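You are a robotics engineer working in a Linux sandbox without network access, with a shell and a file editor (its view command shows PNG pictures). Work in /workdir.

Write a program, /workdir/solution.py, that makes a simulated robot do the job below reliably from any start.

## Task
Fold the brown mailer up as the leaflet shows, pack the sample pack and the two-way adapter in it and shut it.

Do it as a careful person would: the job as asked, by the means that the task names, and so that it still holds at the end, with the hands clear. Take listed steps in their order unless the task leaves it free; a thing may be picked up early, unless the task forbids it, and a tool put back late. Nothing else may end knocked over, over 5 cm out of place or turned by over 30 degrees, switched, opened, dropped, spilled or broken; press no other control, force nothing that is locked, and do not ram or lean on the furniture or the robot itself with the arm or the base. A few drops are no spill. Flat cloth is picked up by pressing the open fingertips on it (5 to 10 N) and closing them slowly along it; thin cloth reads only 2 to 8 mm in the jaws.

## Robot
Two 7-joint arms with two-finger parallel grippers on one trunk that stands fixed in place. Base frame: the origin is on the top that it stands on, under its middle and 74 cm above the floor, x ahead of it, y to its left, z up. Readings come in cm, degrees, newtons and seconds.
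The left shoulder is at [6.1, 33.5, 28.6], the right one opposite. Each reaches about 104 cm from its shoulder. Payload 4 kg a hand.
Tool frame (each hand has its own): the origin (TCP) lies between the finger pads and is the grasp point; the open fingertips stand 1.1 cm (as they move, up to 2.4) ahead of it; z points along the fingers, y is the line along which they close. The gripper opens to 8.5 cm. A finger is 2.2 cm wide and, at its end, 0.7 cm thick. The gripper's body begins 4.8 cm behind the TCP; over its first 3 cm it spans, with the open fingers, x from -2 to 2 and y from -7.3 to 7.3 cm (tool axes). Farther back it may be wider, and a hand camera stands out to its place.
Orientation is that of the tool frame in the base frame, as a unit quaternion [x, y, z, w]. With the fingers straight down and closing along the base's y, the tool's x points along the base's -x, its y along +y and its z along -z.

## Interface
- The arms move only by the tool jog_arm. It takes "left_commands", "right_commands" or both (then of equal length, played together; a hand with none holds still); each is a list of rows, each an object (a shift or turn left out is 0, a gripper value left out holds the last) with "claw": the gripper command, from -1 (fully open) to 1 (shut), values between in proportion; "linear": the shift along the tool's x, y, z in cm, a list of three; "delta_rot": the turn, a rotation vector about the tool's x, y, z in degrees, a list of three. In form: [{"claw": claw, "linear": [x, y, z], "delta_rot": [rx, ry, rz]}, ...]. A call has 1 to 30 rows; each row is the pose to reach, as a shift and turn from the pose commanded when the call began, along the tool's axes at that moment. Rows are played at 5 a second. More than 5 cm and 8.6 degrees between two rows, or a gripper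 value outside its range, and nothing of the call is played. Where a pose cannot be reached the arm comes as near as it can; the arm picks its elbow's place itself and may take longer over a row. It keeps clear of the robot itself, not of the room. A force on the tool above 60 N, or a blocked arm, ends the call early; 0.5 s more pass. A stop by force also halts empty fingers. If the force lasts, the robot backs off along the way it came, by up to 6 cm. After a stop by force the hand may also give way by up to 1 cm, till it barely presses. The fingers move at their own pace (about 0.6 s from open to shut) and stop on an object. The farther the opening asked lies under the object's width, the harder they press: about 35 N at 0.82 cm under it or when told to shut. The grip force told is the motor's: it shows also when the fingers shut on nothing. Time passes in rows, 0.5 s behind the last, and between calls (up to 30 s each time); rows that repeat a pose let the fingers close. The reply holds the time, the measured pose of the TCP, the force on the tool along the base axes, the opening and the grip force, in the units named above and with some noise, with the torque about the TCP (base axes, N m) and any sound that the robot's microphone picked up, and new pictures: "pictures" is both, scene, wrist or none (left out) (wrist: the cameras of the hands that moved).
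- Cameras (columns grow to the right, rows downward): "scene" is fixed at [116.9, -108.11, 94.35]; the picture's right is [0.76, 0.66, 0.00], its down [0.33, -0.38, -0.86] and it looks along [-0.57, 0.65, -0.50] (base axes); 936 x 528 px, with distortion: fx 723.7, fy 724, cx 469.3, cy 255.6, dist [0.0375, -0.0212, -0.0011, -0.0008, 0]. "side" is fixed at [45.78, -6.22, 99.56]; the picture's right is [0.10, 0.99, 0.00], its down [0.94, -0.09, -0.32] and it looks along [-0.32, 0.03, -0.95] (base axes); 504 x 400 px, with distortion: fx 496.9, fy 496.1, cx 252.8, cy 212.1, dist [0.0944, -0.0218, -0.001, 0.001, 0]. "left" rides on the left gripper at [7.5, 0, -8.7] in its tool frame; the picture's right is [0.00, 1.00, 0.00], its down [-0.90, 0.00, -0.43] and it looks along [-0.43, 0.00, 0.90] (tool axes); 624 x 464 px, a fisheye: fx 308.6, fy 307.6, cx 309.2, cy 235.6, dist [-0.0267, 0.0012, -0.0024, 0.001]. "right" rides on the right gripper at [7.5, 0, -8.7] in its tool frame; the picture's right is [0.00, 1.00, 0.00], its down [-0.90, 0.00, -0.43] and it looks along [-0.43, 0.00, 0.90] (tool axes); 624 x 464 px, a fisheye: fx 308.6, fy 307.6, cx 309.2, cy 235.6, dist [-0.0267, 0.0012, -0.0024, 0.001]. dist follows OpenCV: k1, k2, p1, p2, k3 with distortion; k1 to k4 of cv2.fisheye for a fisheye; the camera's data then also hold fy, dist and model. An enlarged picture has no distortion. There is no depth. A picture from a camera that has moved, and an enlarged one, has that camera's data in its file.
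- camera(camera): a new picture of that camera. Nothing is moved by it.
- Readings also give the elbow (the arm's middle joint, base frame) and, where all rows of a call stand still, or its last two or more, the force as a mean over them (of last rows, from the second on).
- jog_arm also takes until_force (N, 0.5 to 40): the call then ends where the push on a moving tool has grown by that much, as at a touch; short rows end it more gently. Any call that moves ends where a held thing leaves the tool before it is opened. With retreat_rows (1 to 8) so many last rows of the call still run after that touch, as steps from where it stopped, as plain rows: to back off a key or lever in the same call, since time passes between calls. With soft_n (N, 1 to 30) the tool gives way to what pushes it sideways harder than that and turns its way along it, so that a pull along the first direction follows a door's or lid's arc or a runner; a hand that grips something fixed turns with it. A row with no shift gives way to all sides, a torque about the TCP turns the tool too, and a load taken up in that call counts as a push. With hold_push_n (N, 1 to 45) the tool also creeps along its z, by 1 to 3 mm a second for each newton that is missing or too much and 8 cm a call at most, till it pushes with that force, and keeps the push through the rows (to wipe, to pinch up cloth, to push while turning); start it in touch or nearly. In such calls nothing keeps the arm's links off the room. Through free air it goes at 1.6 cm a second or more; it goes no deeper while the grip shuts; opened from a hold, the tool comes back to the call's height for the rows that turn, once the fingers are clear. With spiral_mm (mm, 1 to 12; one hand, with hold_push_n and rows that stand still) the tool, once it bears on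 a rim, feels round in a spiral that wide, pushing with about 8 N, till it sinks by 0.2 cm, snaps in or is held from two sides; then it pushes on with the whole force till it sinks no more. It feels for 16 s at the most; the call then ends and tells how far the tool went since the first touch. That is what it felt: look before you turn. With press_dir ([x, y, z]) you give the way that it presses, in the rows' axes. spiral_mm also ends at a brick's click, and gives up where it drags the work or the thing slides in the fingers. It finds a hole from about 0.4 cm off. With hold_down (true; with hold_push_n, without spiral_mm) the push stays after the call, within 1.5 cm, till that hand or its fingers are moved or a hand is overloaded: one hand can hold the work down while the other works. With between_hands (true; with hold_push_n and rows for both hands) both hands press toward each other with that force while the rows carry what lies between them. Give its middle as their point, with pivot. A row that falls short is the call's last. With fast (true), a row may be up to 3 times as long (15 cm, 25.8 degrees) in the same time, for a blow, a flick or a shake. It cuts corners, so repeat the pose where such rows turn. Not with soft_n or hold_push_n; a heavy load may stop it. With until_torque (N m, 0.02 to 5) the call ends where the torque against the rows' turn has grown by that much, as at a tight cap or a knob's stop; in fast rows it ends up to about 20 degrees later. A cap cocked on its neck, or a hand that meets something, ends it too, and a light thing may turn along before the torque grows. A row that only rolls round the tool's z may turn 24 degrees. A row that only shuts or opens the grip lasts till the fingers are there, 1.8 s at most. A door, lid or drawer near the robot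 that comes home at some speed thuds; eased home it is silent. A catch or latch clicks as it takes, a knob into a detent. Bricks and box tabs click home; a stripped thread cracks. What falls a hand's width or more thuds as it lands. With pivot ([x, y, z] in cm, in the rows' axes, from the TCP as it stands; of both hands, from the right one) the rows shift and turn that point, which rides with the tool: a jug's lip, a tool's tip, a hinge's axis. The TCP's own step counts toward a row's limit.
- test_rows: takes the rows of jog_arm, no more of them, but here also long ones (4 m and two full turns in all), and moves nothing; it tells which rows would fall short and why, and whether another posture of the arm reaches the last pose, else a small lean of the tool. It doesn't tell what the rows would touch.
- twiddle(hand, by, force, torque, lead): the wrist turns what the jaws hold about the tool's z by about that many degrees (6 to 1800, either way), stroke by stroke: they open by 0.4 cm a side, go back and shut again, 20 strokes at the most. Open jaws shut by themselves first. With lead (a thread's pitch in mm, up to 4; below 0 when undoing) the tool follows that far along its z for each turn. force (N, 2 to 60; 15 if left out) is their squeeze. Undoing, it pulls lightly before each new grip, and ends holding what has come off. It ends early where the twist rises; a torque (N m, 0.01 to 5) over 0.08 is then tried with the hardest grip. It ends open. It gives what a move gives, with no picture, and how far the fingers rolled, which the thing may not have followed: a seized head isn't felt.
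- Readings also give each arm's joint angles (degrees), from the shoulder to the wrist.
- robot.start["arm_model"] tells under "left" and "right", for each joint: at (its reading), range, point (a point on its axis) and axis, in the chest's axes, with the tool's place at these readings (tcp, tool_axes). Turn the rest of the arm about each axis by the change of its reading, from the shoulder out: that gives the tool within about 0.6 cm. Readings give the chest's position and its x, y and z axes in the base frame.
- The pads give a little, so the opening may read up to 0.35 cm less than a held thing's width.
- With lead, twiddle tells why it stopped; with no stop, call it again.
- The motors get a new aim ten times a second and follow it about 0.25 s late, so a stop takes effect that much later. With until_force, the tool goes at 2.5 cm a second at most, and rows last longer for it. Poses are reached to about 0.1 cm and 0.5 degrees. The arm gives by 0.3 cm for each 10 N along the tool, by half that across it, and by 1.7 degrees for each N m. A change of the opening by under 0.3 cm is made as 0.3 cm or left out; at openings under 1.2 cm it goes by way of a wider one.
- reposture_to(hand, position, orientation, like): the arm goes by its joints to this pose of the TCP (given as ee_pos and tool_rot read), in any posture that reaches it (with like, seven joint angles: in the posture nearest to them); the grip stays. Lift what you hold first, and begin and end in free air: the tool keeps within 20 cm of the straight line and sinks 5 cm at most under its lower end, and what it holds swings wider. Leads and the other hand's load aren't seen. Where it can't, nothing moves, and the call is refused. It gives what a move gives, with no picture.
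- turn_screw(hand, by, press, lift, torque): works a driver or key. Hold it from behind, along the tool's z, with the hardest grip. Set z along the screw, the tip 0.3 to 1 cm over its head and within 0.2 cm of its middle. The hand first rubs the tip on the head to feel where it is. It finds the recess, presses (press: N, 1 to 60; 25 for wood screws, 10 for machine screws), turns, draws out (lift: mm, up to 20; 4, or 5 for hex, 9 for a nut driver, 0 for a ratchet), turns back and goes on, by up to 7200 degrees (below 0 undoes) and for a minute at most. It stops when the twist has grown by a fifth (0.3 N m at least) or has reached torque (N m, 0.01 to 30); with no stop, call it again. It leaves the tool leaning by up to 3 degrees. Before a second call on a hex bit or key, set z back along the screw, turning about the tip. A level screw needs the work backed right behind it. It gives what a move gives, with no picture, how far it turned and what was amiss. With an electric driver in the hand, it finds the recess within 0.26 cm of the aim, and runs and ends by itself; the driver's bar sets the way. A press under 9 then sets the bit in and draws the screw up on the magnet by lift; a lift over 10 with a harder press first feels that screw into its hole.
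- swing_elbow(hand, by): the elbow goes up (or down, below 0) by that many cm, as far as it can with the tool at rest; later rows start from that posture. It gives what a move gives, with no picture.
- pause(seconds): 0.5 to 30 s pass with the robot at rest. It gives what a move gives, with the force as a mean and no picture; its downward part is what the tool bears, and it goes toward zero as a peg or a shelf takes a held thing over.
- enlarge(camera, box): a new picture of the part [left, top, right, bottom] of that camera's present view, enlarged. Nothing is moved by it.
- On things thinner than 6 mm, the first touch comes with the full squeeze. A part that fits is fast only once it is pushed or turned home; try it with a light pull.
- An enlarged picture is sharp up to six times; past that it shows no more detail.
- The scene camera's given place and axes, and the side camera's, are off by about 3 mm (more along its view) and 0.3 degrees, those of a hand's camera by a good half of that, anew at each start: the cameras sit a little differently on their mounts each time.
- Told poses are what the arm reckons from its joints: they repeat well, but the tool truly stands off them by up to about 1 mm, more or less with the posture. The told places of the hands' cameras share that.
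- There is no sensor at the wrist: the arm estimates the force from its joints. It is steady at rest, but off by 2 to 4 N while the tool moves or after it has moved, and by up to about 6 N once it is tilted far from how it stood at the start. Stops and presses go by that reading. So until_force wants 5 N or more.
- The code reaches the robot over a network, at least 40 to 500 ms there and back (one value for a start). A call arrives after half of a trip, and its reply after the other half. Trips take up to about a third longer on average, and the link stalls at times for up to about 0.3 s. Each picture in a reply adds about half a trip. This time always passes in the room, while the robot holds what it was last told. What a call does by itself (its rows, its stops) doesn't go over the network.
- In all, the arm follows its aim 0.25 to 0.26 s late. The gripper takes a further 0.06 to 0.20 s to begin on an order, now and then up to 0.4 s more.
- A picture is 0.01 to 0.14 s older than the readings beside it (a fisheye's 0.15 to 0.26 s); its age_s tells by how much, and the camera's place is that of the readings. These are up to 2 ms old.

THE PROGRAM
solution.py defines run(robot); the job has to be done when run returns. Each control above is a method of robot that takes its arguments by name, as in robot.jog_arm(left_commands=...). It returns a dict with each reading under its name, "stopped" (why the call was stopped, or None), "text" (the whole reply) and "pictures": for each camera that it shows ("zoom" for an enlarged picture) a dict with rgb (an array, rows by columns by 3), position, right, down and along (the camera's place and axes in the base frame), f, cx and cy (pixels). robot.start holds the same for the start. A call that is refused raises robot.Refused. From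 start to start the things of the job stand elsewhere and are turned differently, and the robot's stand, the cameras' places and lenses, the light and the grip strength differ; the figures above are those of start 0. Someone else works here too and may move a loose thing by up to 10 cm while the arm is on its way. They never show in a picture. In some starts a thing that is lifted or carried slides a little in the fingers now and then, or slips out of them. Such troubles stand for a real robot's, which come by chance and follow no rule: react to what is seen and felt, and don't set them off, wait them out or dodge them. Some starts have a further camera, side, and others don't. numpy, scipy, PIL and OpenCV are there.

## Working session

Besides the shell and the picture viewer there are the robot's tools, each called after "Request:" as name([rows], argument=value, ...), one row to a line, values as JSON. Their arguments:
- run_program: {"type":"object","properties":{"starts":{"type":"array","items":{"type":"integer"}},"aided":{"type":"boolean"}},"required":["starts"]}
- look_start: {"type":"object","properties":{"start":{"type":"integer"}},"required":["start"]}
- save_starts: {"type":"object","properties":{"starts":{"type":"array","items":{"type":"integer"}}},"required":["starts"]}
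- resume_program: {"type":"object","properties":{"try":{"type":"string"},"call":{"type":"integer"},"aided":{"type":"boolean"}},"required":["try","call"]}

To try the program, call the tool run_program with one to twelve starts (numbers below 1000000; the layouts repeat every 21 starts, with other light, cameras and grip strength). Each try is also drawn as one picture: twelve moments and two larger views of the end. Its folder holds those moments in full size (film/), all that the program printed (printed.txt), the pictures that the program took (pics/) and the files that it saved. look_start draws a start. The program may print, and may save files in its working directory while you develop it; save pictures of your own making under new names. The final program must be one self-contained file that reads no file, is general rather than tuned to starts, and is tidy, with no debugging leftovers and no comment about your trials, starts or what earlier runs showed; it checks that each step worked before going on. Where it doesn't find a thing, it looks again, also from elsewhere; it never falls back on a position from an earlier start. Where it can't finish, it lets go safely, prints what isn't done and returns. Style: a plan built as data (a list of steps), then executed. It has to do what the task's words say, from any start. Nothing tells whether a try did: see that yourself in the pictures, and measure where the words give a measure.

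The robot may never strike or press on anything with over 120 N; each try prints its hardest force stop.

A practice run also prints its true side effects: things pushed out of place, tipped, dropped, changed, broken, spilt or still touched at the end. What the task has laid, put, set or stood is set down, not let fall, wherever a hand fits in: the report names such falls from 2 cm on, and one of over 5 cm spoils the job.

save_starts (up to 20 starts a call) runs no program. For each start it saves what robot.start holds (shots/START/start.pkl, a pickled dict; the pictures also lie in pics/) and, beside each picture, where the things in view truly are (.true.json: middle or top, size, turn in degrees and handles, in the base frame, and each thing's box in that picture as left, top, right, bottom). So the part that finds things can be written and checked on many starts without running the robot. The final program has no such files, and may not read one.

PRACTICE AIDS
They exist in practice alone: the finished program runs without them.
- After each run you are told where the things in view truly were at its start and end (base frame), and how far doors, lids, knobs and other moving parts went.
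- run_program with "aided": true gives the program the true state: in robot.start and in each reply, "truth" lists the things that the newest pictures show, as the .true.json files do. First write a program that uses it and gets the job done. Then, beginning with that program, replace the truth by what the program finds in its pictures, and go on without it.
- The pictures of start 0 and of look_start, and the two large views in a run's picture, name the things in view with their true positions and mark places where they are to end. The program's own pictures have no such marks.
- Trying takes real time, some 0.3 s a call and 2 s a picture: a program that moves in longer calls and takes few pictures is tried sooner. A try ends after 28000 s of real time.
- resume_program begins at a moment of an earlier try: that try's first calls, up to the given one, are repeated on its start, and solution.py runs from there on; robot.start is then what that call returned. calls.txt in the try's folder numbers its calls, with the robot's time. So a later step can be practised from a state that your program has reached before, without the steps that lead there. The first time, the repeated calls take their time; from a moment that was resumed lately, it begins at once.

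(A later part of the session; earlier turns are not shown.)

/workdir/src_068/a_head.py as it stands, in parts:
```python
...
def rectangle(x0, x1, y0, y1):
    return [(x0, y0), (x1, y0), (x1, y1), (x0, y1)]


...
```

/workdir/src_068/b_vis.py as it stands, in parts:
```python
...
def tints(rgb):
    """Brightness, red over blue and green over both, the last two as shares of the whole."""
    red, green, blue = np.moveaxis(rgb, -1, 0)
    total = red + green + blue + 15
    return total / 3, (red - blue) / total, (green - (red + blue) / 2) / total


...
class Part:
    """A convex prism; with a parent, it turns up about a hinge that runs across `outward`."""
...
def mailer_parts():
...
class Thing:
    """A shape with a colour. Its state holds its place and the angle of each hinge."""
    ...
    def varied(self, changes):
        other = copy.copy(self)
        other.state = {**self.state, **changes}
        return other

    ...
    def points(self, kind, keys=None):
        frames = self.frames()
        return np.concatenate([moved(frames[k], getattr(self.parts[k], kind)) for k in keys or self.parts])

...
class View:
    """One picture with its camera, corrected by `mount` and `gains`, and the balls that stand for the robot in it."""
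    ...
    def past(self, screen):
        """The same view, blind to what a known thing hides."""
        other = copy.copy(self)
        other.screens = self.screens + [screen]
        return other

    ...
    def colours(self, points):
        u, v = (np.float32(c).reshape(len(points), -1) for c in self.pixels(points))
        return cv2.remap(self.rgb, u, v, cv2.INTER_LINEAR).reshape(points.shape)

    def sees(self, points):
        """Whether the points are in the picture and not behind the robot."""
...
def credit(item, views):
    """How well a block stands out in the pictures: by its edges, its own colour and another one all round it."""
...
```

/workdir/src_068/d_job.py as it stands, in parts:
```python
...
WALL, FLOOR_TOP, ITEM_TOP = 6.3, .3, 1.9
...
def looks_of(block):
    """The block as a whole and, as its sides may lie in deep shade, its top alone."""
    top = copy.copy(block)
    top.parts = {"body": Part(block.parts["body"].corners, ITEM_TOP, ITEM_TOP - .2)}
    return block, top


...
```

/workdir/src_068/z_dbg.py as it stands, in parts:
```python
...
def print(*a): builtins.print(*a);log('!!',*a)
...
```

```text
truly, parts that move: brown mailer right front ear turns from 90 (shut) to 0 (open) degrees: -0 at the start, -33.1 to 145 on the way, 89.5 at the end; brown mailer front wall turns from 90 (shut) to 0 (open) degrees: 0 at the start, 0 to 148.3 on the way, 89.9 at the end; brown mailer right wall top turns from 90 (shut) to 0 (open) degrees: 0 at the start, 0 to 96.4 on the way, 93.8 at the end; brown mailer right inner wall turns from 90 (shut) to 0 (open) degrees: 0 at the start, 0 to 110.2 on the way, 86.5 at the end; brown mailer right outer wall turns from 90 (shut) to 0 (open) degrees: -0 at the start, -0 to 90.4 on the way, 89.6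 at the end; brown mailer left front ear turns from 90 (shut) to 0 (open) degrees: -0 at the start, -33.1 to 148.5 on the way, 89.5 at the end; brown mailer right back ear turns from 90 (shut) to 0 (open) degrees: 0 at the start, 0 to 145.7 on the way, 89.5 at the end; brown mailer left wall top turns from 90 (shut) to 0 (open) degrees: 0 at the start, 0 to 98.3 on the way, 93.1 at the end
The mailer is folded, packed and shut.

start 2019: the program ran to its end; ended at 681 s after 463 calls; force stops 0; side effects: none; picture: runs/068_start2019/film.png
truly, at the start (base frame, cm): brown mailer middle [18.3, -4.1, 0.2], turned 56.0 degrees; sample pack middle [23.7, -30.0, 1.0], turned 92.0 degrees; brown mailer inside top [18.0, -3.9, 0.3], turned 56.0 degrees; two-way adapter middle [20.6, 29.5, 1.0], turned 39.0 degrees; brown mailer right inner wall middle [29.1, 12.0, 0.2], turned to 0.0 degrees (shut 90.0, open 0.0); brown mailer right wall top middle [27.2, 9.1, 0.2], turned to 0.0 degrees (shut 90.0, open 0.0); brown mailer right front ear middle [32.2, 0.5, 0.2], turned to -0.0 degrees (shut 90.0, open 0.0); brown mailer right outer wall middle [25.3, 6.3, 0.2], turned to -0.0 degrees (shut 90.0, open 0.0); brown mailer front wall middle [25.8, -9.2, 0.2], turned to 0.0 degrees (shut 90.0, open 0.0); brown mailer right back ear middle [17.4, 10.5, 0.2], turned to 0.0 degrees (shut 90.0, open 0.0); brown mailer left front ear middle [19.2, -18.7, 0.2], turned to -0.0 degrees (shut 90.0, open 0.0)
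truly, at the end (base frame, cm): brown mailer middle [28.7, -0.2, 0.2], turned 91.0 degrees; sample pack middle [29.1, -3.3, 1.3], turned -176.0 degrees; brown mailer inside top [28.3, -0.2, 0.3], turned 91.0 degrees; two-way adapter middle [29.7, 3.3, 1.3], turned -2.0 degrees; brown mailer left wall top middle [28.9, -9.2, 6.4], turned to 93.8 degrees (shut 90.0, open 0.0); brown mailer right wall top middle [28.6, 8.8, 6.4], turned to 93.2 degrees (shut 90.0, open 0.0); brown mailer left outer wall middle [28.9, -9.5, 3.3], turned to 89.6 degrees (shut 90.0, open 0.0); brown mailer left lid wing middle [28.7, -8.5, 4.0], turned to 88.1 degrees (shut 90.0, open 0.0); brown mailer right outer wall middle [28.6, 9.2, 3.3], turned to 89.6 degrees (shut 90.0, open 0.0); brown mailer right lid wing middle [28.5, 8.0, 4.0], turned to 89.0 degrees (shut 90.0, open 0.0); brown mailer right front ear middle [31.9, 8.9, 3.2], turned to 89.5 degrees (shut 90.0, open 0.0); brown mailer left front ear middle [32.2, -9.2, 3.2], turned to 89.5 degrees (shut 90.0, open 0.0); brown mailer left inner wall middle [28.9, -8.9, 3.3], turned to 86.5 degrees (shut 90.0, open 0.0); brown mailer right inner wall middle [28.6, 8.4, 3.3], turned to 86.2 degrees (shut 90.0, open 0.0); brown mailer left back ear middle [25.6, -9.2, 3.2], turned to 89.5 degrees (shut 90.0, open 0.0); brown mailer right back ear middle [25.3, 8.8, 3.2], turned to 89.5 degrees (shut 90.0, open 0.0)
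truly, parts that move: brown mailer right inner wall turns from 90 (shut) to 0 (open) degrees: 0 at the start, 0 to 111.6 on the way, 86.2 at the end; brown mailer right wall top turns from 90 (shut) to 0 (open) degrees: 0 at the start, 0 to 98.5 on the way, 93.2 at the end; brown mailer right front ear turns from 90 (shut) to 0 (open) degrees: -0 at the start, -64.6 to 151.7 on the way, 89.5 at the end; brown mailer right outer wall turns from 90 (shut) to 0 (open) degrees: -0 at the start, -0 to 90.4 on the way, 89.6 at the end; brown mailer front wall turns from 90 (shut) to 0 (open) degrees: 0 at the start, 0 to 156.9 on the way, 89.3 at the end; brown mailer right back ear turns from 90 (shut) to 0 (open) degrees: 0 at the start, 0 to 146.9 on the way, 89.5 at the end; brown mailer left front ear turns from 90 (shut) to 0 (open) degrees: -0 at the start, -64.6 to 152.9 on the way, 89.5 at the end; brown mailer left outer wall turns from 90 (shut) to 0 (open) degrees: -0 at the start, -0 to 90.5 on the way, 89.6 at the end
The mailer is folded, packed and shut.

start 2000: the program ran to its end; ended at 554 s after 466 calls; force stops 0; side effects: none; picture: runs/068_start2000/film.png
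truly, at the start (base frame, cm): brown mailer middle [23.0, 9.8, 0.2], turned 96.0 degrees; sample pack middle [18.3, -32.8, 1.0], turned -106.0 degrees; brown mailer inside top [22.6, 9.8, 0.3], turned 96.0 degrees; two-way adapter middle [24.3, 39.9, 1.0], turned 58.0 degrees; brown mailer left front ear middle [33.0, -0.8, 0.2], turned to -0.0 degrees (shut 90.0, open 0.0); brown mailer right front ear middle [30.6, 22.3, 0.2], turned to -0.0 degrees (shut 90.0, open 0.0); brown mailer front wall middle [31.9, 10.7, 0.2], turned to 0.0 degrees (shut 90.0, open 0.0); brown mailer left wall top middle [24.6, -6.1, 0.2], turned to 0.0 degrees (shut 90.0, open 0.0); brown mailer left outer wall middle [24.2, -2.6, 0.2], turned to -0.0 degrees (shut 90.0, open 0.0); brown mailer left inner wall middle [24.9, -9.5, 0.2], turned to 0.0 degrees (shut 90.0, open 0.0); brown mailer right inner wall middle [21.0, 29.1, 0.2], turned to 0.0 degrees (shut 90.0, open 0.0); brown mailer right wall top middle [21.3, 25.7, 0.2], turned to 0.0 degrees (shut 90.0, open 0.0); brown mailer right outer wall middle [21.7, 22.2, 0.2], turned to -0.0 degrees (shut 90.0, open 0.0); brown mailer left back ear middle [15.3, -2.7, 0.2], turned to 0.0 degrees (shut 90.0, open 0.0); brown mailer right back ear middle [12.9, 20.5, 0.2], turned to 0.0 degrees (shut 90.0, open 0.0); brown mailer back wall middle [13.9, 8.9, 0.2], turned to -0.0 degrees (shut 90.0, open 0.0)
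truly, at the end (base frame, cm): brown mailer middle [28.8, -0.3, 0.2], turned 91.0 degrees; sample pack middle [29.3, -3.4, 1.3], turned -175.0 degrees; brown mailer inside top [28.4, -0.3, 0.3], turned 91.0 degrees; two-way adapter middle [28.7, 3.5, 1.3], turned 1.0 degrees; brown mailer left wall top middle [28.9, -9.3, 6.4], turned to 93.7 degrees (shut 90.0, open 0.0); brown mailer right wall top middle [28.7, 8.7, 6.4], turned to 92.8 degrees (shut 90.0, open 0.0); brown mailer left lid wing middle [28.7, -8.6, 4.1], turned to 87.9 degrees (shut 90.0, open 0.0); brown mailer left outer wall middle [29.0, -9.6, 3.3], turned to 89.6 degrees (shut 90.0, open 0.0); brown mailer right outer wall middle [28.7, 9.1, 3.3], turned to 89.6 degrees (shut 90.0, open 0.0); brown mailer right lid wing middle [28.5, 8.0, 4.1], turned to 89.0 degrees (shut 90.0, open 0.0); brown mailer left front ear middle [32.2, -9.2, 3.2], turned to 89.5 degrees (shut 90.0, open 0.0); brown mailer right front ear middle [31.9, 8.8, 3.2], turned to 89.5 degrees (shut 90.0, open 0.0); brown mailer left inner wall middle [28.9, -9.0, 3.3], turned to 86.7 degrees (shut 90.0, open 0.0); brown mailer right inner wall middle [28.7, 8.4, 3.3], turned to 86.5 degrees (shut 90.0, open 0.0); brown mailer left back ear middle [25.6, -9.3, 3.2], turned to 89.5 degrees (shut 90.0, open 0.0); brown mailer right back ear middle [25.3, 8.7, 3.2], turned to 89.5 degrees (shut 90.0, open 0.0)
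truly, parts that move: brown mailer left front ear turns from 90 (shut) to 0 (open) degrees: -0 at the start, -56.1 to 152.4 on the way, 89.5 at the end; brown mailer right front ear turns from 90 (shut) to 0 (open) degrees: -0 at the start, -56.1 to 152.2 on the way, 89.5 at the end; brown mailer front wall turns from 90 (shut) to 0 (open) degrees: 0 at the start, 0 to 154.3 on the way, 89.9 at the end; brown mailer left wall top turns from 90 (shut) to 0 (open) degrees: 0 at the start, 0 to 98.5 on the way, 93.7 at the end; brown mailer left outer wall turns from 90 (shut) to 0 (open) degrees: -0 at the start, -0 to 90.4 on the way, 89.6 at the end; brown mailer left inner wall turns from 90 (shut) to 0 (open) degrees: 0 at the start, 0 to 111.6 on the way, 86.7 at the end; brown mailer right inner wall turns from 90 (shut) to 0 (open) degrees: 0 at the start, 0 to 111.8 on the way, 86.5 at the end; brown mailer right wall top turns from 90 (shut) to 0 (open) degrees: 0 at the start, 0 to 98.3 on the way, 92.8 at the end
The mailer is folded, packed and shut.

start 2002: the program ran to its end; ended at 615 s after 466 calls; force stops 0; side effects: none; picture: runs/068_start2002/film.png
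truly, at the start (base frame, cm): brown mailer middle [29.7, 3.4, 0.2], turned 110.0 degrees; sample pack middle [23.3, -31.5, 1.0], turned 114.0 degrees; brown mailer inside top [29.4, 3.2, 0.3], turned 110.0 degrees; two-way adapter middle [34.4, 31.8, 1.0], turned 147.0 degrees; brown mailer right front ear middle [34.1, 17.4, 0.2], turned to -0.0 degrees (shut 90.0, open 0.0); brown mailer front wall middle [38.2, 6.5, 0.2], turned to 0.0 degrees (shut 90.0, open 0.0); brown mailer left inner wall middle [36.5, -14.8, 0.2], turned to 0.0 degrees (shut 90.0, open 0.0); brown mailer left wall top middle [35.3, -11.6, 0.2], turned to 0.0 degrees (shut 90.0, open 0.0); brown mailer left front ear middle [42.1, -4.4, 0.2], turned to -0.0 degrees (shut 90.0, open 0.0); brown mailer left outer wall middle [34.1, -8.3, 0.2], turned to -0.0 degrees (shut 90.0, open 0.0); brown mailer right outer wall middle [25.4, 15.1, 0.2], turned to -0.0 degrees (shut 90.0, open 0.0); brown mailer right wall top middle [24.2, 18.4, 0.2], turned to 0.0 degrees (shut 90.0, open 0.0); brown mailer right inner wall middle [23.0, 21.6, 0.2], turned to 0.0 degrees (shut 90.0, open 0.0); brown mailer left back ear middle [25.4, -10.6, 0.2], turned to 0.0 degrees (shut 90.0, open 0.0); brown mailer right back ear middle [17.3, 11.2, 0.2], turned to 0.0 degrees (shut 90.0, open 0.0); brown mailer back wall middle [21.2, 0.2, 0.2], turned to -0.0 degrees (shut 90.0, open 0.0)
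truly, at the end (base frame, cm): brown mailer middle [29.0, 0.1, 0.2], turned 90.0 degrees; sample pack middle [28.9, -3.2, 1.3], turned -177.0 degrees; brown mailer inside top [28.6, 0.1, 0.3], turned 90.0 degrees; two-way adapter middle [28.3, 3.6, 1.3], turned -180.0 degrees; brown mailer left wall top middle [29.0, -9.0, 6.4], turned to 93.6 degrees (shut 90.0, open 0.0); brown mailer right wall top middle [28.9, 9.1, 6.4], turned to 93.1 degrees (shut 90.0, open 0.0); brown mailer left lid wing middle [28.8, -8.2, 4.1], turned to 87.9 degrees (shut 90.0, open 0.0); brown mailer left outer wall middle [29.0, -9.3, 3.3], turned to 89.6 degrees (shut 90.0, open 0.0); brown mailer right outer wall middle [28.9, 9.4, 3.3], turned to 89.6 degrees (shut 90.0, open 0.0); brown mailer right lid wing middle [28.8, 8.3, 4.1], turned to 89.0 degrees (shut 90.0, open 0.0); brown mailer left front ear middle [32.3, -8.9, 3.2], turned to 89.5 degrees (shut 90.0, open 0.0); brown mailer left inner wall middle [29.0, -8.6, 3.3], turned to 86.8 degrees (shut 90.0, open 0.0); brown mailer right inner wall middle [28.9, 8.7, 3.3], turned to 86.2 degrees (shut 90.0, open 0.0); brown mailer left back ear middle [25.7, -9.0, 3.2], turned to 89.5 degrees (shut 90.0, open 0.0); brown mailer right back ear middle [25.6, 9.1, 3.2], turned to 89.5 degrees (shut 90.0, open 0.0); brown mailer lid middle [28.7, 0.1, 6.4], turned to 91.2 degrees (shut 90.0, open 0.0)
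truly, parts that move: brown mailer right front ear turns from 90 (shut) to 0 (open) degrees: -0 at the start, -51.6 to 151.6 on the way, 89.5 at the end; brown mailer front wall turns from 90 (shut) to 0 (open) degrees: 0 at the start, 0 to 153.1 on the way, 89.7 at the end; brown mailer left inner wall turns from 90 (shut) to 0 (open) degrees: 0 at the start, 0 to 114.6 on the way, 86.8 at the end; brown mailer left wall top turns from 90 (shut) to 0 (open) degrees: 0 at the start, 0 to 98.3 on the way, 93.6 at the end; brown mailer left front ear turns from 90 (shut) to 0 (open) degrees: -0 at the start, -51.6 to 152.1 on the way, 89.5 at the end; brown mailer left outer wall turns from 90 (shut) to 0 (open) degrees: -0 at the start, -0 to 90.5 on the way, 89.6 at the end; brown mailer right outer wall turns from 90 (shut) to 0 (open) degrees: -0 at the start, -0 to 90.4 on the way, 89.6 at the end; brown mailer right wall top turns from 90 (shut) to 0 (open) degrees: 0 at the start, 0 to 98.6 on the way, 93.1 at the end
The mailer is folded, packed and shut.

start 2004: the program ran to its end; ended at 832 s after 546 calls; force stops 0; side effects: none; picture: runs/068_start2004/film.png
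truly, at the start (base frame, cm): brown mailer middle [26.1, -1.2, 0.2], turned 113.0 degrees; sample pack middle [17.8, -30.6, 1.0], turned 97.0 degrees; brown mailer inside top [25.7, -1.4, 0.3], turned 113.0 degrees; two-way adapter middle [20.4, 25.7, 1.0], turned -62.0 degrees; brown mailer right front ear middle [29.8, 13.0, 0.2], turned to -0.0 degrees (shut 90.0, open 0.0); brown mailer front wall middle [34.4, 2.3, 0.2], turned to 0.0 degrees (shut 90.0, open 0.0); brown mailer left inner wall middle [33.6, -19.1, 0.2], turned to 0.0 degrees (shut 90.0, open 0.0); brown mailer left wall top middle [32.3, -15.9, 0.2], turned to 0.0 degrees (shut 90.0, open 0.0); brown mailer right outer wall middle [21.3, 10.3, 0.2], turned to -0.0 degrees (shut 90.0, open 0.0); brown mailer right wall top middle [19.9, 13.5, 0.2], turned to 0.0 degrees (shut 90.0, open 0.0); brown mailer right inner wall middle [18.6, 16.7, 0.2], turned to 0.0 degrees (shut 90.0, open 0.0); brown mailer left front ear middle [38.8, -8.5, 0.2], turned to -0.0 degrees (shut 90.0, open 0.0); brown mailer left outer wall middle [31.0, -12.7, 0.2], turned to -0.0 degrees (shut 90.0, open 0.0); brown mailer left back ear middle [22.4, -15.4, 0.2], turned to 0.0 degrees (shut 90.0, open 0.0); brown mailer right back ear middle [13.4, 6.0, 0.2], turned to 0.0 degrees (shut 90.0, open 0.0); brown mailer back wall middle [17.8, -4.7, 0.2], turned to -0.0 degrees (shut 90.0, open 0.0)
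truly, at the end (base frame, cm): brown mailer middle [28.8, -0.2, 0.2], turned 91.0 degrees; sample pack middle [29.1, -3.5, 1.3], turned -177.0 degrees; brown mailer inside top [28.4, -0.2, 0.3], turned 91.0 degrees; two-way adapter middle [29.9, 3.4, 1.3], turned 0.0 degrees; brown mailer left wall top middle [28.9, -9.2, 6.4], turned to 93.7 degrees (shut 90.0, open 0.0); brown mailer right wall top middle [28.7, 8.8, 6.4], turned to 93.2 degrees (shut 90.0, open 0.0); brown mailer left outer wall middle [28.9, -9.5, 3.3], turned to 89.6 degrees (shut 90.0, open 0.0); brown mailer left lid wing middle [28.7, -8.5, 4.0], turned to 87.9 degrees (shut 90.0, open 0.0); brown mailer right outer wall middle [28.7, 9.2, 3.3], turned to 89.6 degrees (shut 90.0, open 0.0); brown mailer right lid wing middle [28.5, 8.1, 4.0], turned to 89.0 degrees (shut 90.0, open 0.0); brown mailer right front ear middle [32.0, 8.9, 3.2], turned to 89.5 degrees (shut 90.0, open 0.0); brown mailer left front ear middle [32.2, -9.1, 3.2], turned to 89.5 degrees (shut 90.0, open 0.0); brown mailer left inner wall middle [28.9, -8.9, 3.3], turned to 86.6 degrees (shut 90.0, open 0.0); brown mailer right inner wall middle [28.7, 8.5, 3.3], turned to 86.2 degrees (shut 90.0, open 0.0); brown mailer left back ear middle [25.6, -9.2, 3.2], turned to 89.5 degrees (shut 90.0, open 0.0); brown mailer right back ear middle [25.4, 8.8, 3.2], turned to 89.5 degrees (shut 90.0, open 0.0)
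truly, parts that move: brown mailer right front ear turns from 90 (shut) to 0 (open) degrees: -0 at the start, -56.9 to 149.9 on the way, 89.5 at the end; brown mailer front wall turns from 90 (shut) to 0 (open) degrees: 0 at the start, 0 to 154.6 on the way, 89.7 at the end; brown mailer left inner wall turns from 90 (shut) to 0 (open) degrees: 0 at the start, 0 to 108.9 on the way, 86.6 at the end; brown mailer left wall top turns from 90 (shut) to 0 (open) degrees: 0 at the start, 0 to 98.3 on the way, 93.7 at the end; brown mailer right outer wall turns from 90 (shut) to 0 (open) degrees: -0 at the start, -0 to 90.4 on the way, 89.6 at the end; brown mailer right wall top turns from 90 (shut) to 0 (open) degrees: 0 at the start, 0 to 98.4 on the way, 93.2 at the end; brown mailer right inner wall turns from 90 (shut) to 0 (open) degrees: 0 at the start, 0 to 109.4 on the way, 86.2 at the end; brown mailer left front ear turns from 90 (shut) to 0 (open) degrees: -0 at the start, -56.9 to 148.8 on the way, 89.5 at the end
Trouble with 'fold the first back ear in': the back ear does not stand.
The mailer is folded, packed and shut.

start 2009: the program ran to its end; ended at 644 s after 504 calls; force stops 0; side effects: none; picture: runs/068_start2009/film.png
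truly, at the start (base frame, cm): brown mailer middle [20.8, -4.5, 0.2], turned 120.0 degrees; sample pack middle [28.3, -33.3, 1.0], turned -31.0 degrees; brown mailer inside top [20.4, -4.7, 0.3], turned 120.0 degrees; two-way adapter middle [6.8, 22.9, 1.0], turned -138.0 degrees; brown mailer left inner wall middle [30.3, -21.3, 0.2], turned to 0.0 degrees (shut 90.0, open 0.0); brown mailer front wall middle [28.6, 0.0, 0.2], turned to 0.0 degrees (shut 90.0, open 0.0); brown mailer left wall top middle [28.6, -18.4, 0.2], turned to 0.0 degrees (shut 90.0, open 0.0); brown mailer right front ear middle [22.8, 10.0, 0.2], turned to -0.0 degrees (shut 90.0, open 0.0); brown mailer left front ear middle [34.3, -10.2, 0.2], turned to -0.0 degrees (shut 90.0, open 0.0); brown mailer left outer wall middle [26.9, -15.3, 0.2], turned to -0.0 degrees (shut 90.0, open 0.0); brown mailer right outer wall middle [14.6, 6.4, 0.2], turned to -0.0 degrees (shut 90.0, open 0.0); brown mailer left back ear middle [18.7, -19.0, 0.2], turned to 0.0 degrees (shut 90.0, open 0.0); brown mailer right wall top middle [12.9, 9.4, 0.2], turned to 0.0 degrees (shut 90.0, open 0.0); brown mailer right inner wall middle [11.2, 12.4, 0.2], turned to 0.0 degrees (shut 90.0, open 0.0); brown mailer back wall middle [12.9, -8.9, 0.2], turned to -0.0 degrees (shut 90.0, open 0.0); brown mailer right back ear middle [7.3, 1.2, 0.2], turned to 0.0 degrees (shut 90.0, open 0.0)
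truly, at the end (base frame, cm): brown mailer middle [29.3, 0.0, 0.2], turned 90.0 degrees; sample pack middle [29.4, -3.0, 1.3], turned 1.0 degrees; brown mailer inside top [28.9, 0.0, 0.3], turned 90.0 degrees; two-way adapter middle [27.9, 3.7, 1.3], turned 179.0 degrees; brown mailer left wall top middle [29.3, -9.0, 6.4], turned to 93.7 degrees (shut 90.0, open 0.0); brown mailer right wall top middle [29.3, 9.1, 6.4], turned to 93.3 degrees (shut 90.0, open 0.0); brown mailer left lid wing middle [29.1, -8.2, 4.0], turned to 87.9 degrees (shut 90.0, open 0.0); brown mailer left outer wall middle [29.3, -9.3, 3.3], turned to 89.6 degrees (shut 90.0, open 0.0); brown mailer right outer wall middle [29.3, 9.4, 3.3], turned to 89.6 degrees (shut 90.0, open 0.0); brown mailer right lid wing middle [29.1, 8.3, 4.0], turned to 89.0 degrees (shut 90.0, open 0.0); brown mailer left front ear middle [32.6, -9.0, 3.2], turned to 89.5 degrees (shut 90.0, open 0.0); brown mailer right front ear middle [32.6, 9.1, 3.2], turned to 89.5 degrees (shut 90.0, open 0.0); brown mailer left inner wall middle [29.3, -8.7, 3.3], turned to 86.7 degrees (shut 90.0, open 0.0); brown mailer right inner wall middle [29.3, 8.7, 3.3], turned to 86.0 degrees (shut 90.0, open 0.0); brown mailer left back ear middle [26.0, -9.0, 3.2], turned to 89.5 degrees (shut 90.0, open 0.0); brown mailer right back ear middle [26.0, 9.0, 3.2], turned to 89.5 degrees (shut 90.0, open 0.0)
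truly, parts that move: brown mailer left inner wall turns from 90 (shut) to 0 (open) degrees: 0 at the start, 0 to 111.9 on the way, 86.7 at the end; brown mailer front wall turns from 90 (shut) to 0 (open) degrees: 0 at the start, 0 to 154.3 on the way, 90 at the end; brown mailer left wall top turns from 90 (shut) to 0 (open) degrees: 0 at the start, 0 to 97.9 on the way, 93.7 at the end; brown mailer right front ear turns from 90 (shut) to 0 (open) degrees: -0 at the start, -55.8 to 146.8 on the way, 89.5 at the end; brown mailer left front ear turns from 90 (shut) to 0 (open) degrees: -0 at the start, -55.8 to 147.6 on the way, 89.5 at the end; brown mailer left outer wall turns from 90 (shut) to 0 (open) degrees: -0 at the start, -0 to 90.4 on the way, 89.6 at the end; brown mailer right outer wall turns from 90 (shut) to 0 (open) degrees: -0 at the start, -0 to 90.4 on the way, 89.6 at the end; brown mailer left back ear turns from 90 (shut) to 0 (open) degrees: 0 at the start, 0 to 146.5 on the way, 89.5 at the end
The mailer is folded, packed and shut.

start 2012: the program ran to its end; ended at 838 s after 548 calls; force stops 0; side effects: none; picture: runs/068_start2012/film.png
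truly, at the start (base frame, cm): brown mailer middle [18.4, -5.1, 0.2], turned 123.0 degrees; sample pack middle [26.8, -31.6, 1.0], turned -20.0 degrees; brown mailer inside top [18.0, -5.4, 0.3], turned 123.0 degrees; two-way adapter middle [26.2, 23.5, 1.0], turned -91.0 degrees; brown mailer left inner wall middle [28.8, -21.5, 0.2], turned to 0.0 degrees (shut 90.0, open 0.0); brown mailer front wall middle [26.0, -0.3, 0.2], turned to 0.0 degrees (shut 90.0, open 0.0); brown mailer left front ear middle [32.1, -10.1, 0.2], turned to -0.0 degrees (shut 90.0, open 0.0); brown mailer left wall top middle [27.0, -18.6, 0.2], turned to 0.0 degrees (shut 90.0, open 0.0); brown mailer right front ear middle [19.6, 9.4, 0.2], turned to -0.0 degrees (shut 90.0, open 0.0)
truly, at the end (base frame, cm): brown mailer middle [29.4, 0.1, 0.2], turned 89.0 degrees; sample pack middle [29.3, -3.0, 1.3], turned 0.0 degrees; brown mailer inside top [29.0, 0.1, 0.3], turned 89.0 degrees; two-way adapter middle [29.9, 3.7, 1.3], turned -2.0 degrees; brown mailer left wall top middle [29.3, -8.9, 6.4], turned to 93.8 degrees (shut 90.0, open 0.0); brown mailer right wall top middle [29.5, 9.1, 6.4], turned to 93.2 degrees (shut 90.0, open 0.0); brown mailer left lid wing middle [29.2, -8.2, 4.0], turned to 88.0 degrees (shut 90.0, open 0.0); brown mailer left outer wall middle [29.3, -9.3, 3.3], turned to 89.6 degrees (shut 90.0, open 0.0); brown mailer right outer wall middle [29.5, 9.5, 3.3], turned to 89.6 degrees (shut 90.0, open 0.0); brown mailer right lid wing middle [29.4, 8.3, 4.0], turned to 89.0 degrees (shut 90.0, open 0.0); brown mailer left front ear middle [32.6, -8.9, 3.2], turned to 89.5 degrees (shut 90.0, open 0.0); brown mailer right front ear middle [32.8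, 9.1, 3.2], turned to 89.5 degrees (shut 90.0, open 0.0); brown mailer left inner wall middle [29.3, -8.6, 3.3], turned to 86.6 degrees (shut 90.0, open 0.0); brown mailer right inner wall middle [29.5, 8.7, 3.3], turned to 86.1 degrees (shut 90.0, open 0.0); brown mailer right back ear middle [26.2, 9.1, 3.2], turned to 89.5 degrees (shut 90.0, open 0.0); brown mailer left back ear middle [26.0, -8.9, 3.2], turned to 89.5 degrees (shut 90.0, open 0.0)
truly, parts that move: brown mailer left inner wall turns from 90 (shut) to 0 (open) degrees: 0 at the start, 0 to 111.1 on the way, 86.6 at the end; brown mailer front wall turns from 90 (shut) to 0 (open) degrees: 0 at the start, 0 to 154.1 on the way, 89.8 at the end; brown mailer left front ear turns from 90 (shut) to 0 (open) degrees: -0 at the start, -55.1 to 148 on the way, 89.5 at the end; brown mailer left wall top turns from 90 (shut) to 0 (open) degrees: 0 at the start, 0 to 98.3 on the way, 93.8 at the end; brown mailer right front ear turns from 90 (shut) to 0 (open) degrees: -0 at the start, -55.1 to 149.8 on the way, 89.5 at the end; brown mailer left outer wall turns from 90 (shut) to 0 (open) degrees: -0 at the start, -0 to 90.4 on the way, 89.6 at the end; brown mailer left back ear turns from 90 (shut) to 0 (open) degrees: 0 at the start, 0 to 146.9 on the way, 89.5 at the end; brown mailer right outer wall turns from 90 (shut) to 0 (open) degrees: -0 at the start, -0 to 90.4 on the way, 89.6 at the end
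Trouble with 'lay the adapter within reach': the adapter has moved.
The mailer is folded, packed and shut.
```

```bash
cd /workdir; ls runs/068_start2007/ ; ls runs/068_start2007/pics | wc -l; grep -n camera runs/068_start2007/calls.txt | awk '{print $2}' | head -0; ls runs/068_start2007/pics | grep png | tr '\n' ' ' | cut -c1-200; echo; sed -n 395,470p runs/068_start2007/calls.txt | tr '\n' ';' | sed 's/ s / /g'
```

```text
calls.txt
film
film.png
pics
printed.txt
solution.py
676
000_left.png 000_right.png 000_scene.png 000_side.png 001_left.png 002_right.png 003_scene.png 007_left.png 008_right.png 011_left.png 012_right.png 013_scene.png 015_left.png 016_right.png 017_scene.

395 544.6 camera;396 545.0 camera;397 545.3 camera;398 545.6 camera;399 547.1 jog_arm;400 547.4 camera;401 547.7 camera;402 548.0 camera;403 549.4 jog_arm;404 551.3 jog_arm;405 553.4 jog_arm;406 554.5 jog_arm;407 557.4 jog_arm;408 557.6 camera;409 558.0 camera;410 558.3 camera;411 559.0 camera;412 559.3 camera;413 559.6 camera;414 560.6 camera;415 560.9 camera;416 561.2 camera;417 561.9 test_rows;418 562.1 test_rows;419 566.5 jog_arm;420 566.7 camera;421 567.0 camera;422 568.5 jog_arm;423 568.7 camera;424 569.0 camera;425 571.9 jog_arm;426 573.4 jog_arm;427 574.5 jog_arm;428 578.7 jog_arm;429 578.9 camera;430 579.2 camera;431 579.5 camera;432 580.3 camera;433 580.6 camera;434 580.9 camera;435 582.3 jog_arm;436 585.6 jog_arm;437 587.8 jog_arm;438 589.6 jog_arm;439 591.5 jog_arm;440 592.8 jog_arm;441 593.0 camera;442 596.2 jog_arm;443 597.5 jog_arm;444 597.7 camera;445 598.0 camera;446 598.4 camera;447 599.3 camera;448 599.7 camera;449 600.0 camera;450 600.7 test_rows;451 600.9 test_rows;452 605.3 jog_arm;453 605.5 camera;454 605.8 camera;455 607.4 jog_arm;456 607.6 camera;457 607.9 camera;458 610.5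 jog_arm;459 612.5 jog_arm;460 613.6 jog_arm;461 617.4 jog_arm;462 617.6 camera;463 617.9 camera;464 618.2 camera;465 619.0 camera;466 619.3 camera;467 619.6 camera;468 621.0 jog_arm;469 623.9 jog_arm;470 626.0 jog_arm;
```

View /workdir/runs/068_start2007/film.png

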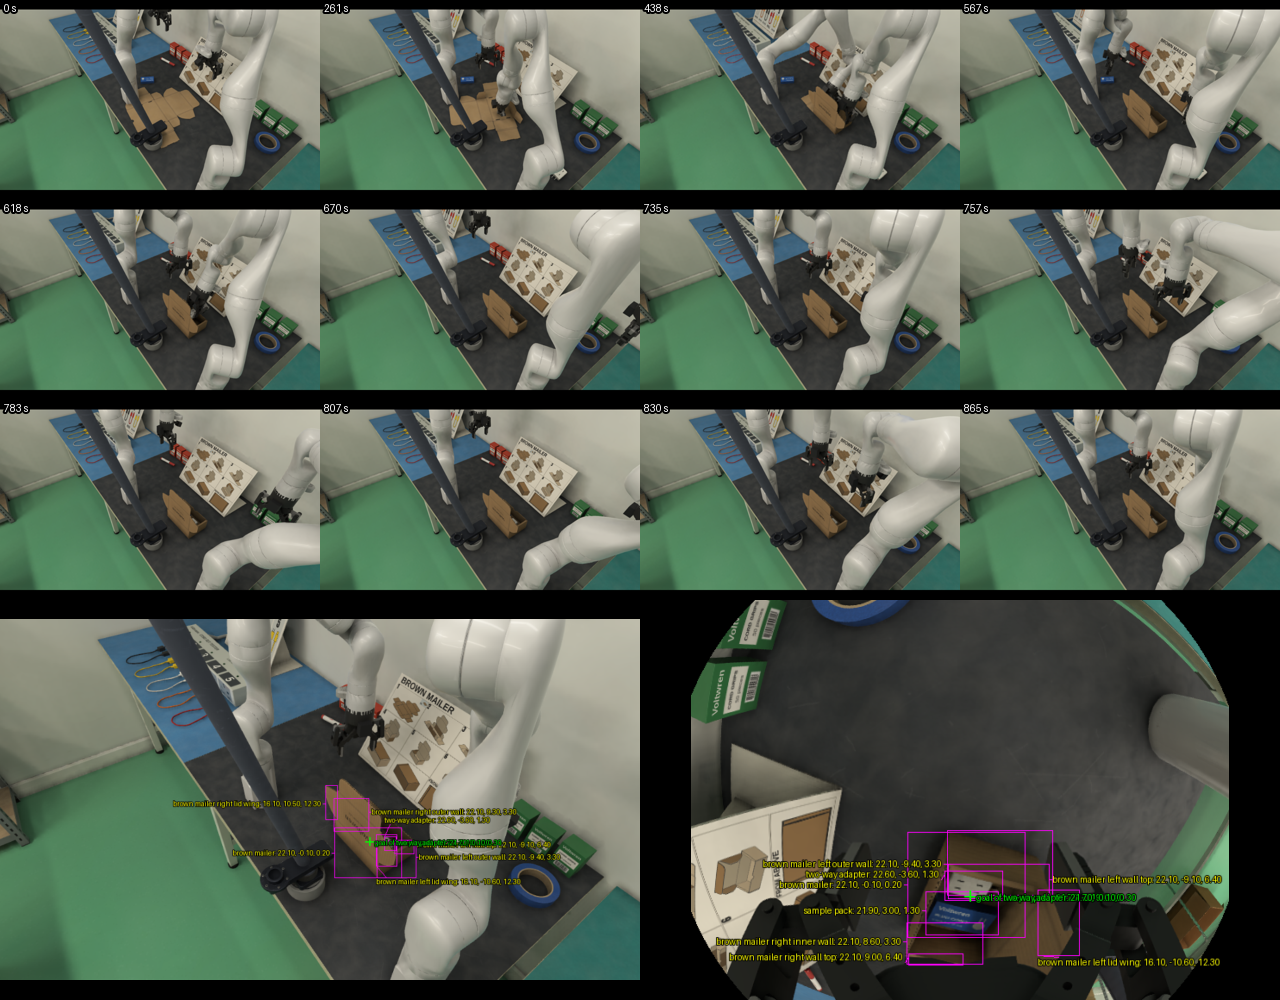

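```bash
cd /workdir && ls runs/068_start2007/pics | grep png | sed -n '/^4[4-8]/p' | tr '\n' ' '; python3 - <<'EOF'
import cv2,glob,numpy as np
d='/workdir/runs/068_start2007/pics/'
fs=[f for f in sorted(glob.glob(d+'*.png')) if int(f.split('/')[-1][:3]) in (441,474,475)]
print(fs)
ims=[cv2.imread(f) for f in fs if 'scene' not in f]
cv2.imwrite('/workdir/pics/a.png',np.hstack(ims[:2]))
EOF
```

```text
440_right.png 441_scene.png 442_left.png 443_right.png 444_scene.png 448_left.png 449_scene.png 451_left.png 452_scene.png 457_left.png 458_right.png 459_scene.png 460_left.png 461_right.png 462_scene.png 469_left.png 472_left.png 473_right.png 474_scene.png 475_left.png 476_right.png 477_scene.png 481_right.png 482_scene.png 484_right.png 485_scene.png ['/workdir/runs/068_start2007/pics/441_scene.png', '/workdir/runs/068_start2007/pics/474_scene.png', '/workdir/runs/068_start2007/pics/475_left.png']
```

View /workdir/pics/a.png

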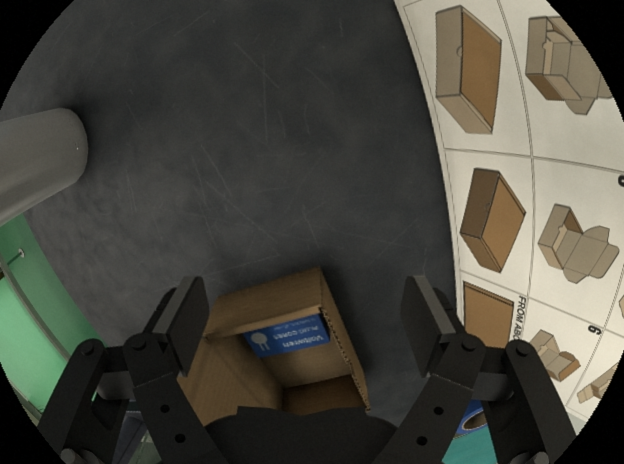

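```bash
cd /workdir && ls runs/068_start2007/pics | grep png | sed -n '/^\(49\|50\|51\)/p' | tr '\n' ' '; python3 - <<'EOF'
import cv2,glob,numpy as np
d='/workdir/runs/068_start2007/pics/'
fs=[f for f in sorted(glob.glob(d+'*right.png')) if 490<int(f.split('/')[-1][:3])<520]
print([f[-14:] for f in fs])
ims=[cv2.imread(f) for f in fs]
cv2.imwrite('/workdir/pics/a.png',np.hstack([cv2.imread(d+'469_left.png')]+ims[2:4]))
EOF
```

```text
490_left.png 491_right.png 492_scene.png 493_left.png 494_right.png 495_scene.png 502_right.png 507_left.png 508_right.png 509_scene.png 510_left.png 511_right.png 512_scene.png 514_left.png 515_right.png 516_scene.png 518_left.png 519_right.png ['/491_right.png', '/494_right.png', '/502_right.png', '/508_right.png', '/511_right.png', '/515_right.png', '/519_right.png']
```

View /workdir/pics/a.png

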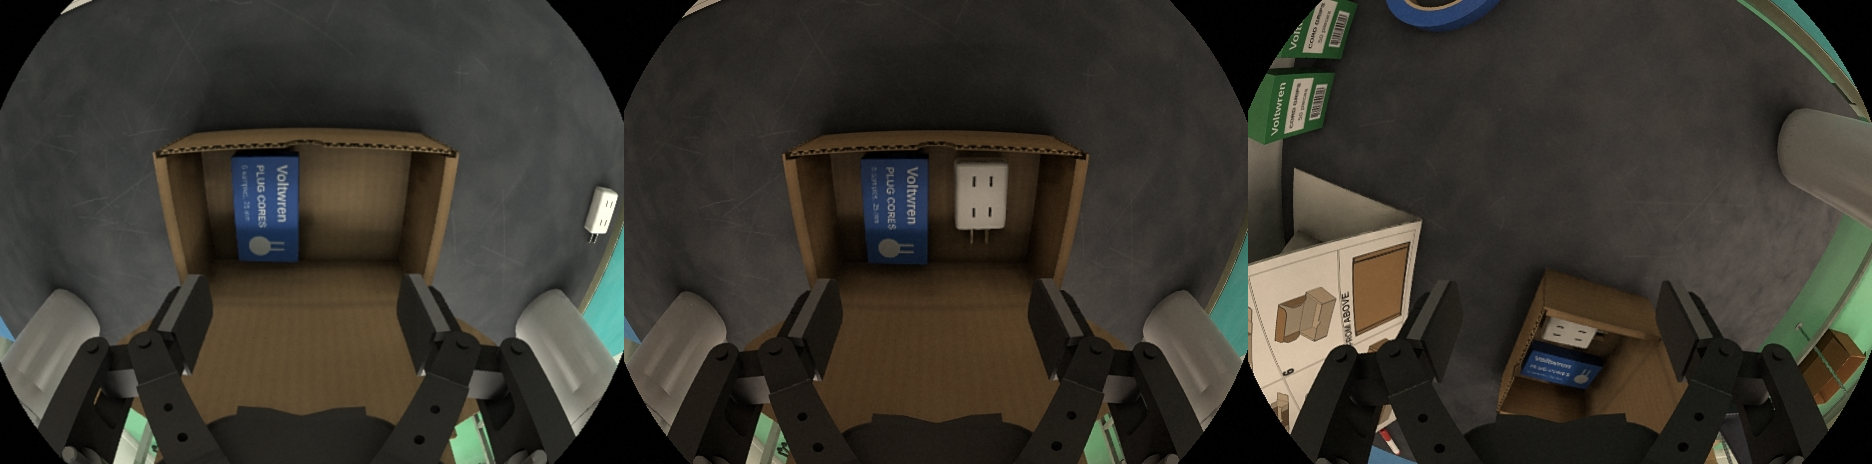

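```bash
cd /workdir && cat > t25.py <<'EOF'
import sys,glob,pickle,numpy as np,re
exec(''.join(open(f).read() for f in sorted(glob.glob('/workdir/src/[a-y]_*.py'))))
def load(f):
    d=pickle.load(open(f,'rb'))
    views=[View(n,{**p,'rgb':cv2.imdecode(p['rgb'],1)},d['mounts'][n],d.get('gains',{}).get(n,np.ones(3)),b) for n,p,b in d['views']]
    box=Thing("mailer", mailer_parts(), is_card);box.state=d['box']
    return d,views,box
def inbox(runs):
    for r in runs:
        for log in sorted(glob.glob('/workdir/runs/%03d_*/log.txt'%r)):
            for l in open(log):
                m=re.match(r'I (\d+) (adapter|sample pack) .*true \(\[(.*), (.*), 1\.3\], (.*)\)',l)
                if m: yield log[14:-8],m[2],log[:-7]+'look%03d.pkl'%int(m[1]),[float(m[k]) for k in (3,4,5)]
def mk(name):
    return {"sample pack": Thing("sample pack", {"body": Part(rectangle(-4.5, 4.5, -2.5, 2.5), ITEM_TOP)}, is_blue),
            "adapter": Thing("adapter", {"body": Part(rectangle(-2.7, 2.7, -2, 2), ITEM_TOP)}, is_white)}[name]
if __name__=='__main__':
  for run,name,f,t in inbox([54,55,56,57,58,63]):
    d,views,box=load(f)
    if len(views)!=1 or name!='adapter': continue
    v=views[0];it=mk(name).varied(d['items'][name])
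    c=v.colours(it.points('face'));a=[np.median(x) for x in tints(c)]
    fl=box.points('face',['floor']);fl=fl[v.past(box).past(it).past(mk('sample pack').varied(d['items']['sample pack'])).sees(fl+[0,0,.2])];b=[np.median(x) for x in tints(v.colours(fl))]
    print(run,v.name,'item %.0f %.3f %.3f'%tuple(a),'floor %.0f %.3f %.3f'%tuple(b),'credit %.2f'%max(credit(s,[v.past(box)]) for s in looks_of(it)))
EOF
python3 t25.py; python3 - <<'EOF'
import cv2,numpy as np
im=cv2.imread('/workdir/runs/068_start2007/pics/502_right.png')[...,::-1].astype(float)
for n,p in (('item',im[190:205,340:372]),('floor',im[240:255,320:335]),('table',im[200:260,500:560])):
    r,g,b=np.median(p.reshape(-1,3),0);t=r+g+b+15;print(n,r,g,b,t/3,(r-b)/t,(g-(r+b)/2)/t)
EOF
```

```text
054_start117 right item 233 0.035 0.004 floor 76 0.171 0.006 credit 0.89
056_start212 left item 207 0.026 0.002 floor 61 0.152 0.002 credit 0.89
056_start214 left item 217 -0.003 0.005 floor 70 0.115 0.009 credit 0.89
056_start220 left item 221 -0.001 0.011 floor 68 0.125 0.017 credit 0.89
056_start221 left item 238 0.053 0.003 floor 82 0.195 -0.001 credit 0.89
056_start226 left item 212 0.024 0.012 floor 61 0.145 0.014 credit 0.89
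057_start211 left item 257 0.002 0.003 floor 83 0.120 0.010 credit 0.89
057_start219 left item 217 0.047 0.003 floor 68 0.188 0.001 credit 0.89
057_start224 left item 259 0.000 0.000 floor 98 0.138 0.008 credit 0.89
057_start226 left item 199 0.023 0.012 floor 58 0.146 0.014 credit 0.89
058_start227 left item 237 0.010 0.012 floor 70 0.131 0.016 credit 0.89
058_start228 left item 236 0.036 0.010 floor 71 0.161 0.011 credit 0.89
058_start321 left item 221 0.024 0.011 floor 75 0.164 0.015 credit 0.89
058_start323 left item 219 0.015 0.008 floor 67 0.142 0.010 credit 0.89
058_start325 left item 236 0.057 0.002 floor 78 0.196 -0.002 credit 0.89
058_start327 right item 180 0.025 0.005 floor 57 0.155 0.008 credit 0.82
058_start330 left item 260 0.001 0.000 floor 91 0.168 0.004 credit 0.89
058_start333 left item 217 0.015 0.008 floor 66 0.144 0.011 credit 0.89
063_start1019 left item 214 0.037 0.004 floor 63 0.166 0.003 credit 0.89
063_start1029 left item 216 0.041 0.003 floor 65 0.165 0.003 credit 0.89
063_start1030 left item 223 0.041 0.005 floor 71 0.166 0.004 credit 0.89
063_start1031 left item 255 0.016 0.006 floor 83 0.167 0.002 credit 0.89
063_start1034 left item 222 0.044 0.005 floor 72 0.170 0.003 credit 0.89
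063_start1036 left item 230 0.040 0.004 floor 74 0.168 0.004 credit 0.89
063_start1038 left item 224 0.040 0.005 floor 69 0.167 0.003 credit 0.89
063_start1048 left item 158 0.045 0.004 floor 49 0.175 0.004 credit 0.89
063_start1063 left item 259 0.001 0.000 floor 86 0.168 0.003 credit 0.89
063_start1064 left item 215 0.042 0.004 floor 67 0.168 0.003 credit 0.89
063_start1074 left item 244 0.025 0.002 floor 79 0.168 0.002 credit 0.89
063_start1087 left item 215 0.036 0.003 floor 71 0.170 0.003 credit 0.89
item 148.0 136.0 120.0 139.66666666666666 0.06682577565632458 0.00477326968973747
floor 33.0 23.0 12.0 27.666666666666668 0.25301204819277107 0.006024096385542169
table 53.0 50.0 46.0 54.666666666666664 0.042682926829268296 0.003048780487804878
```

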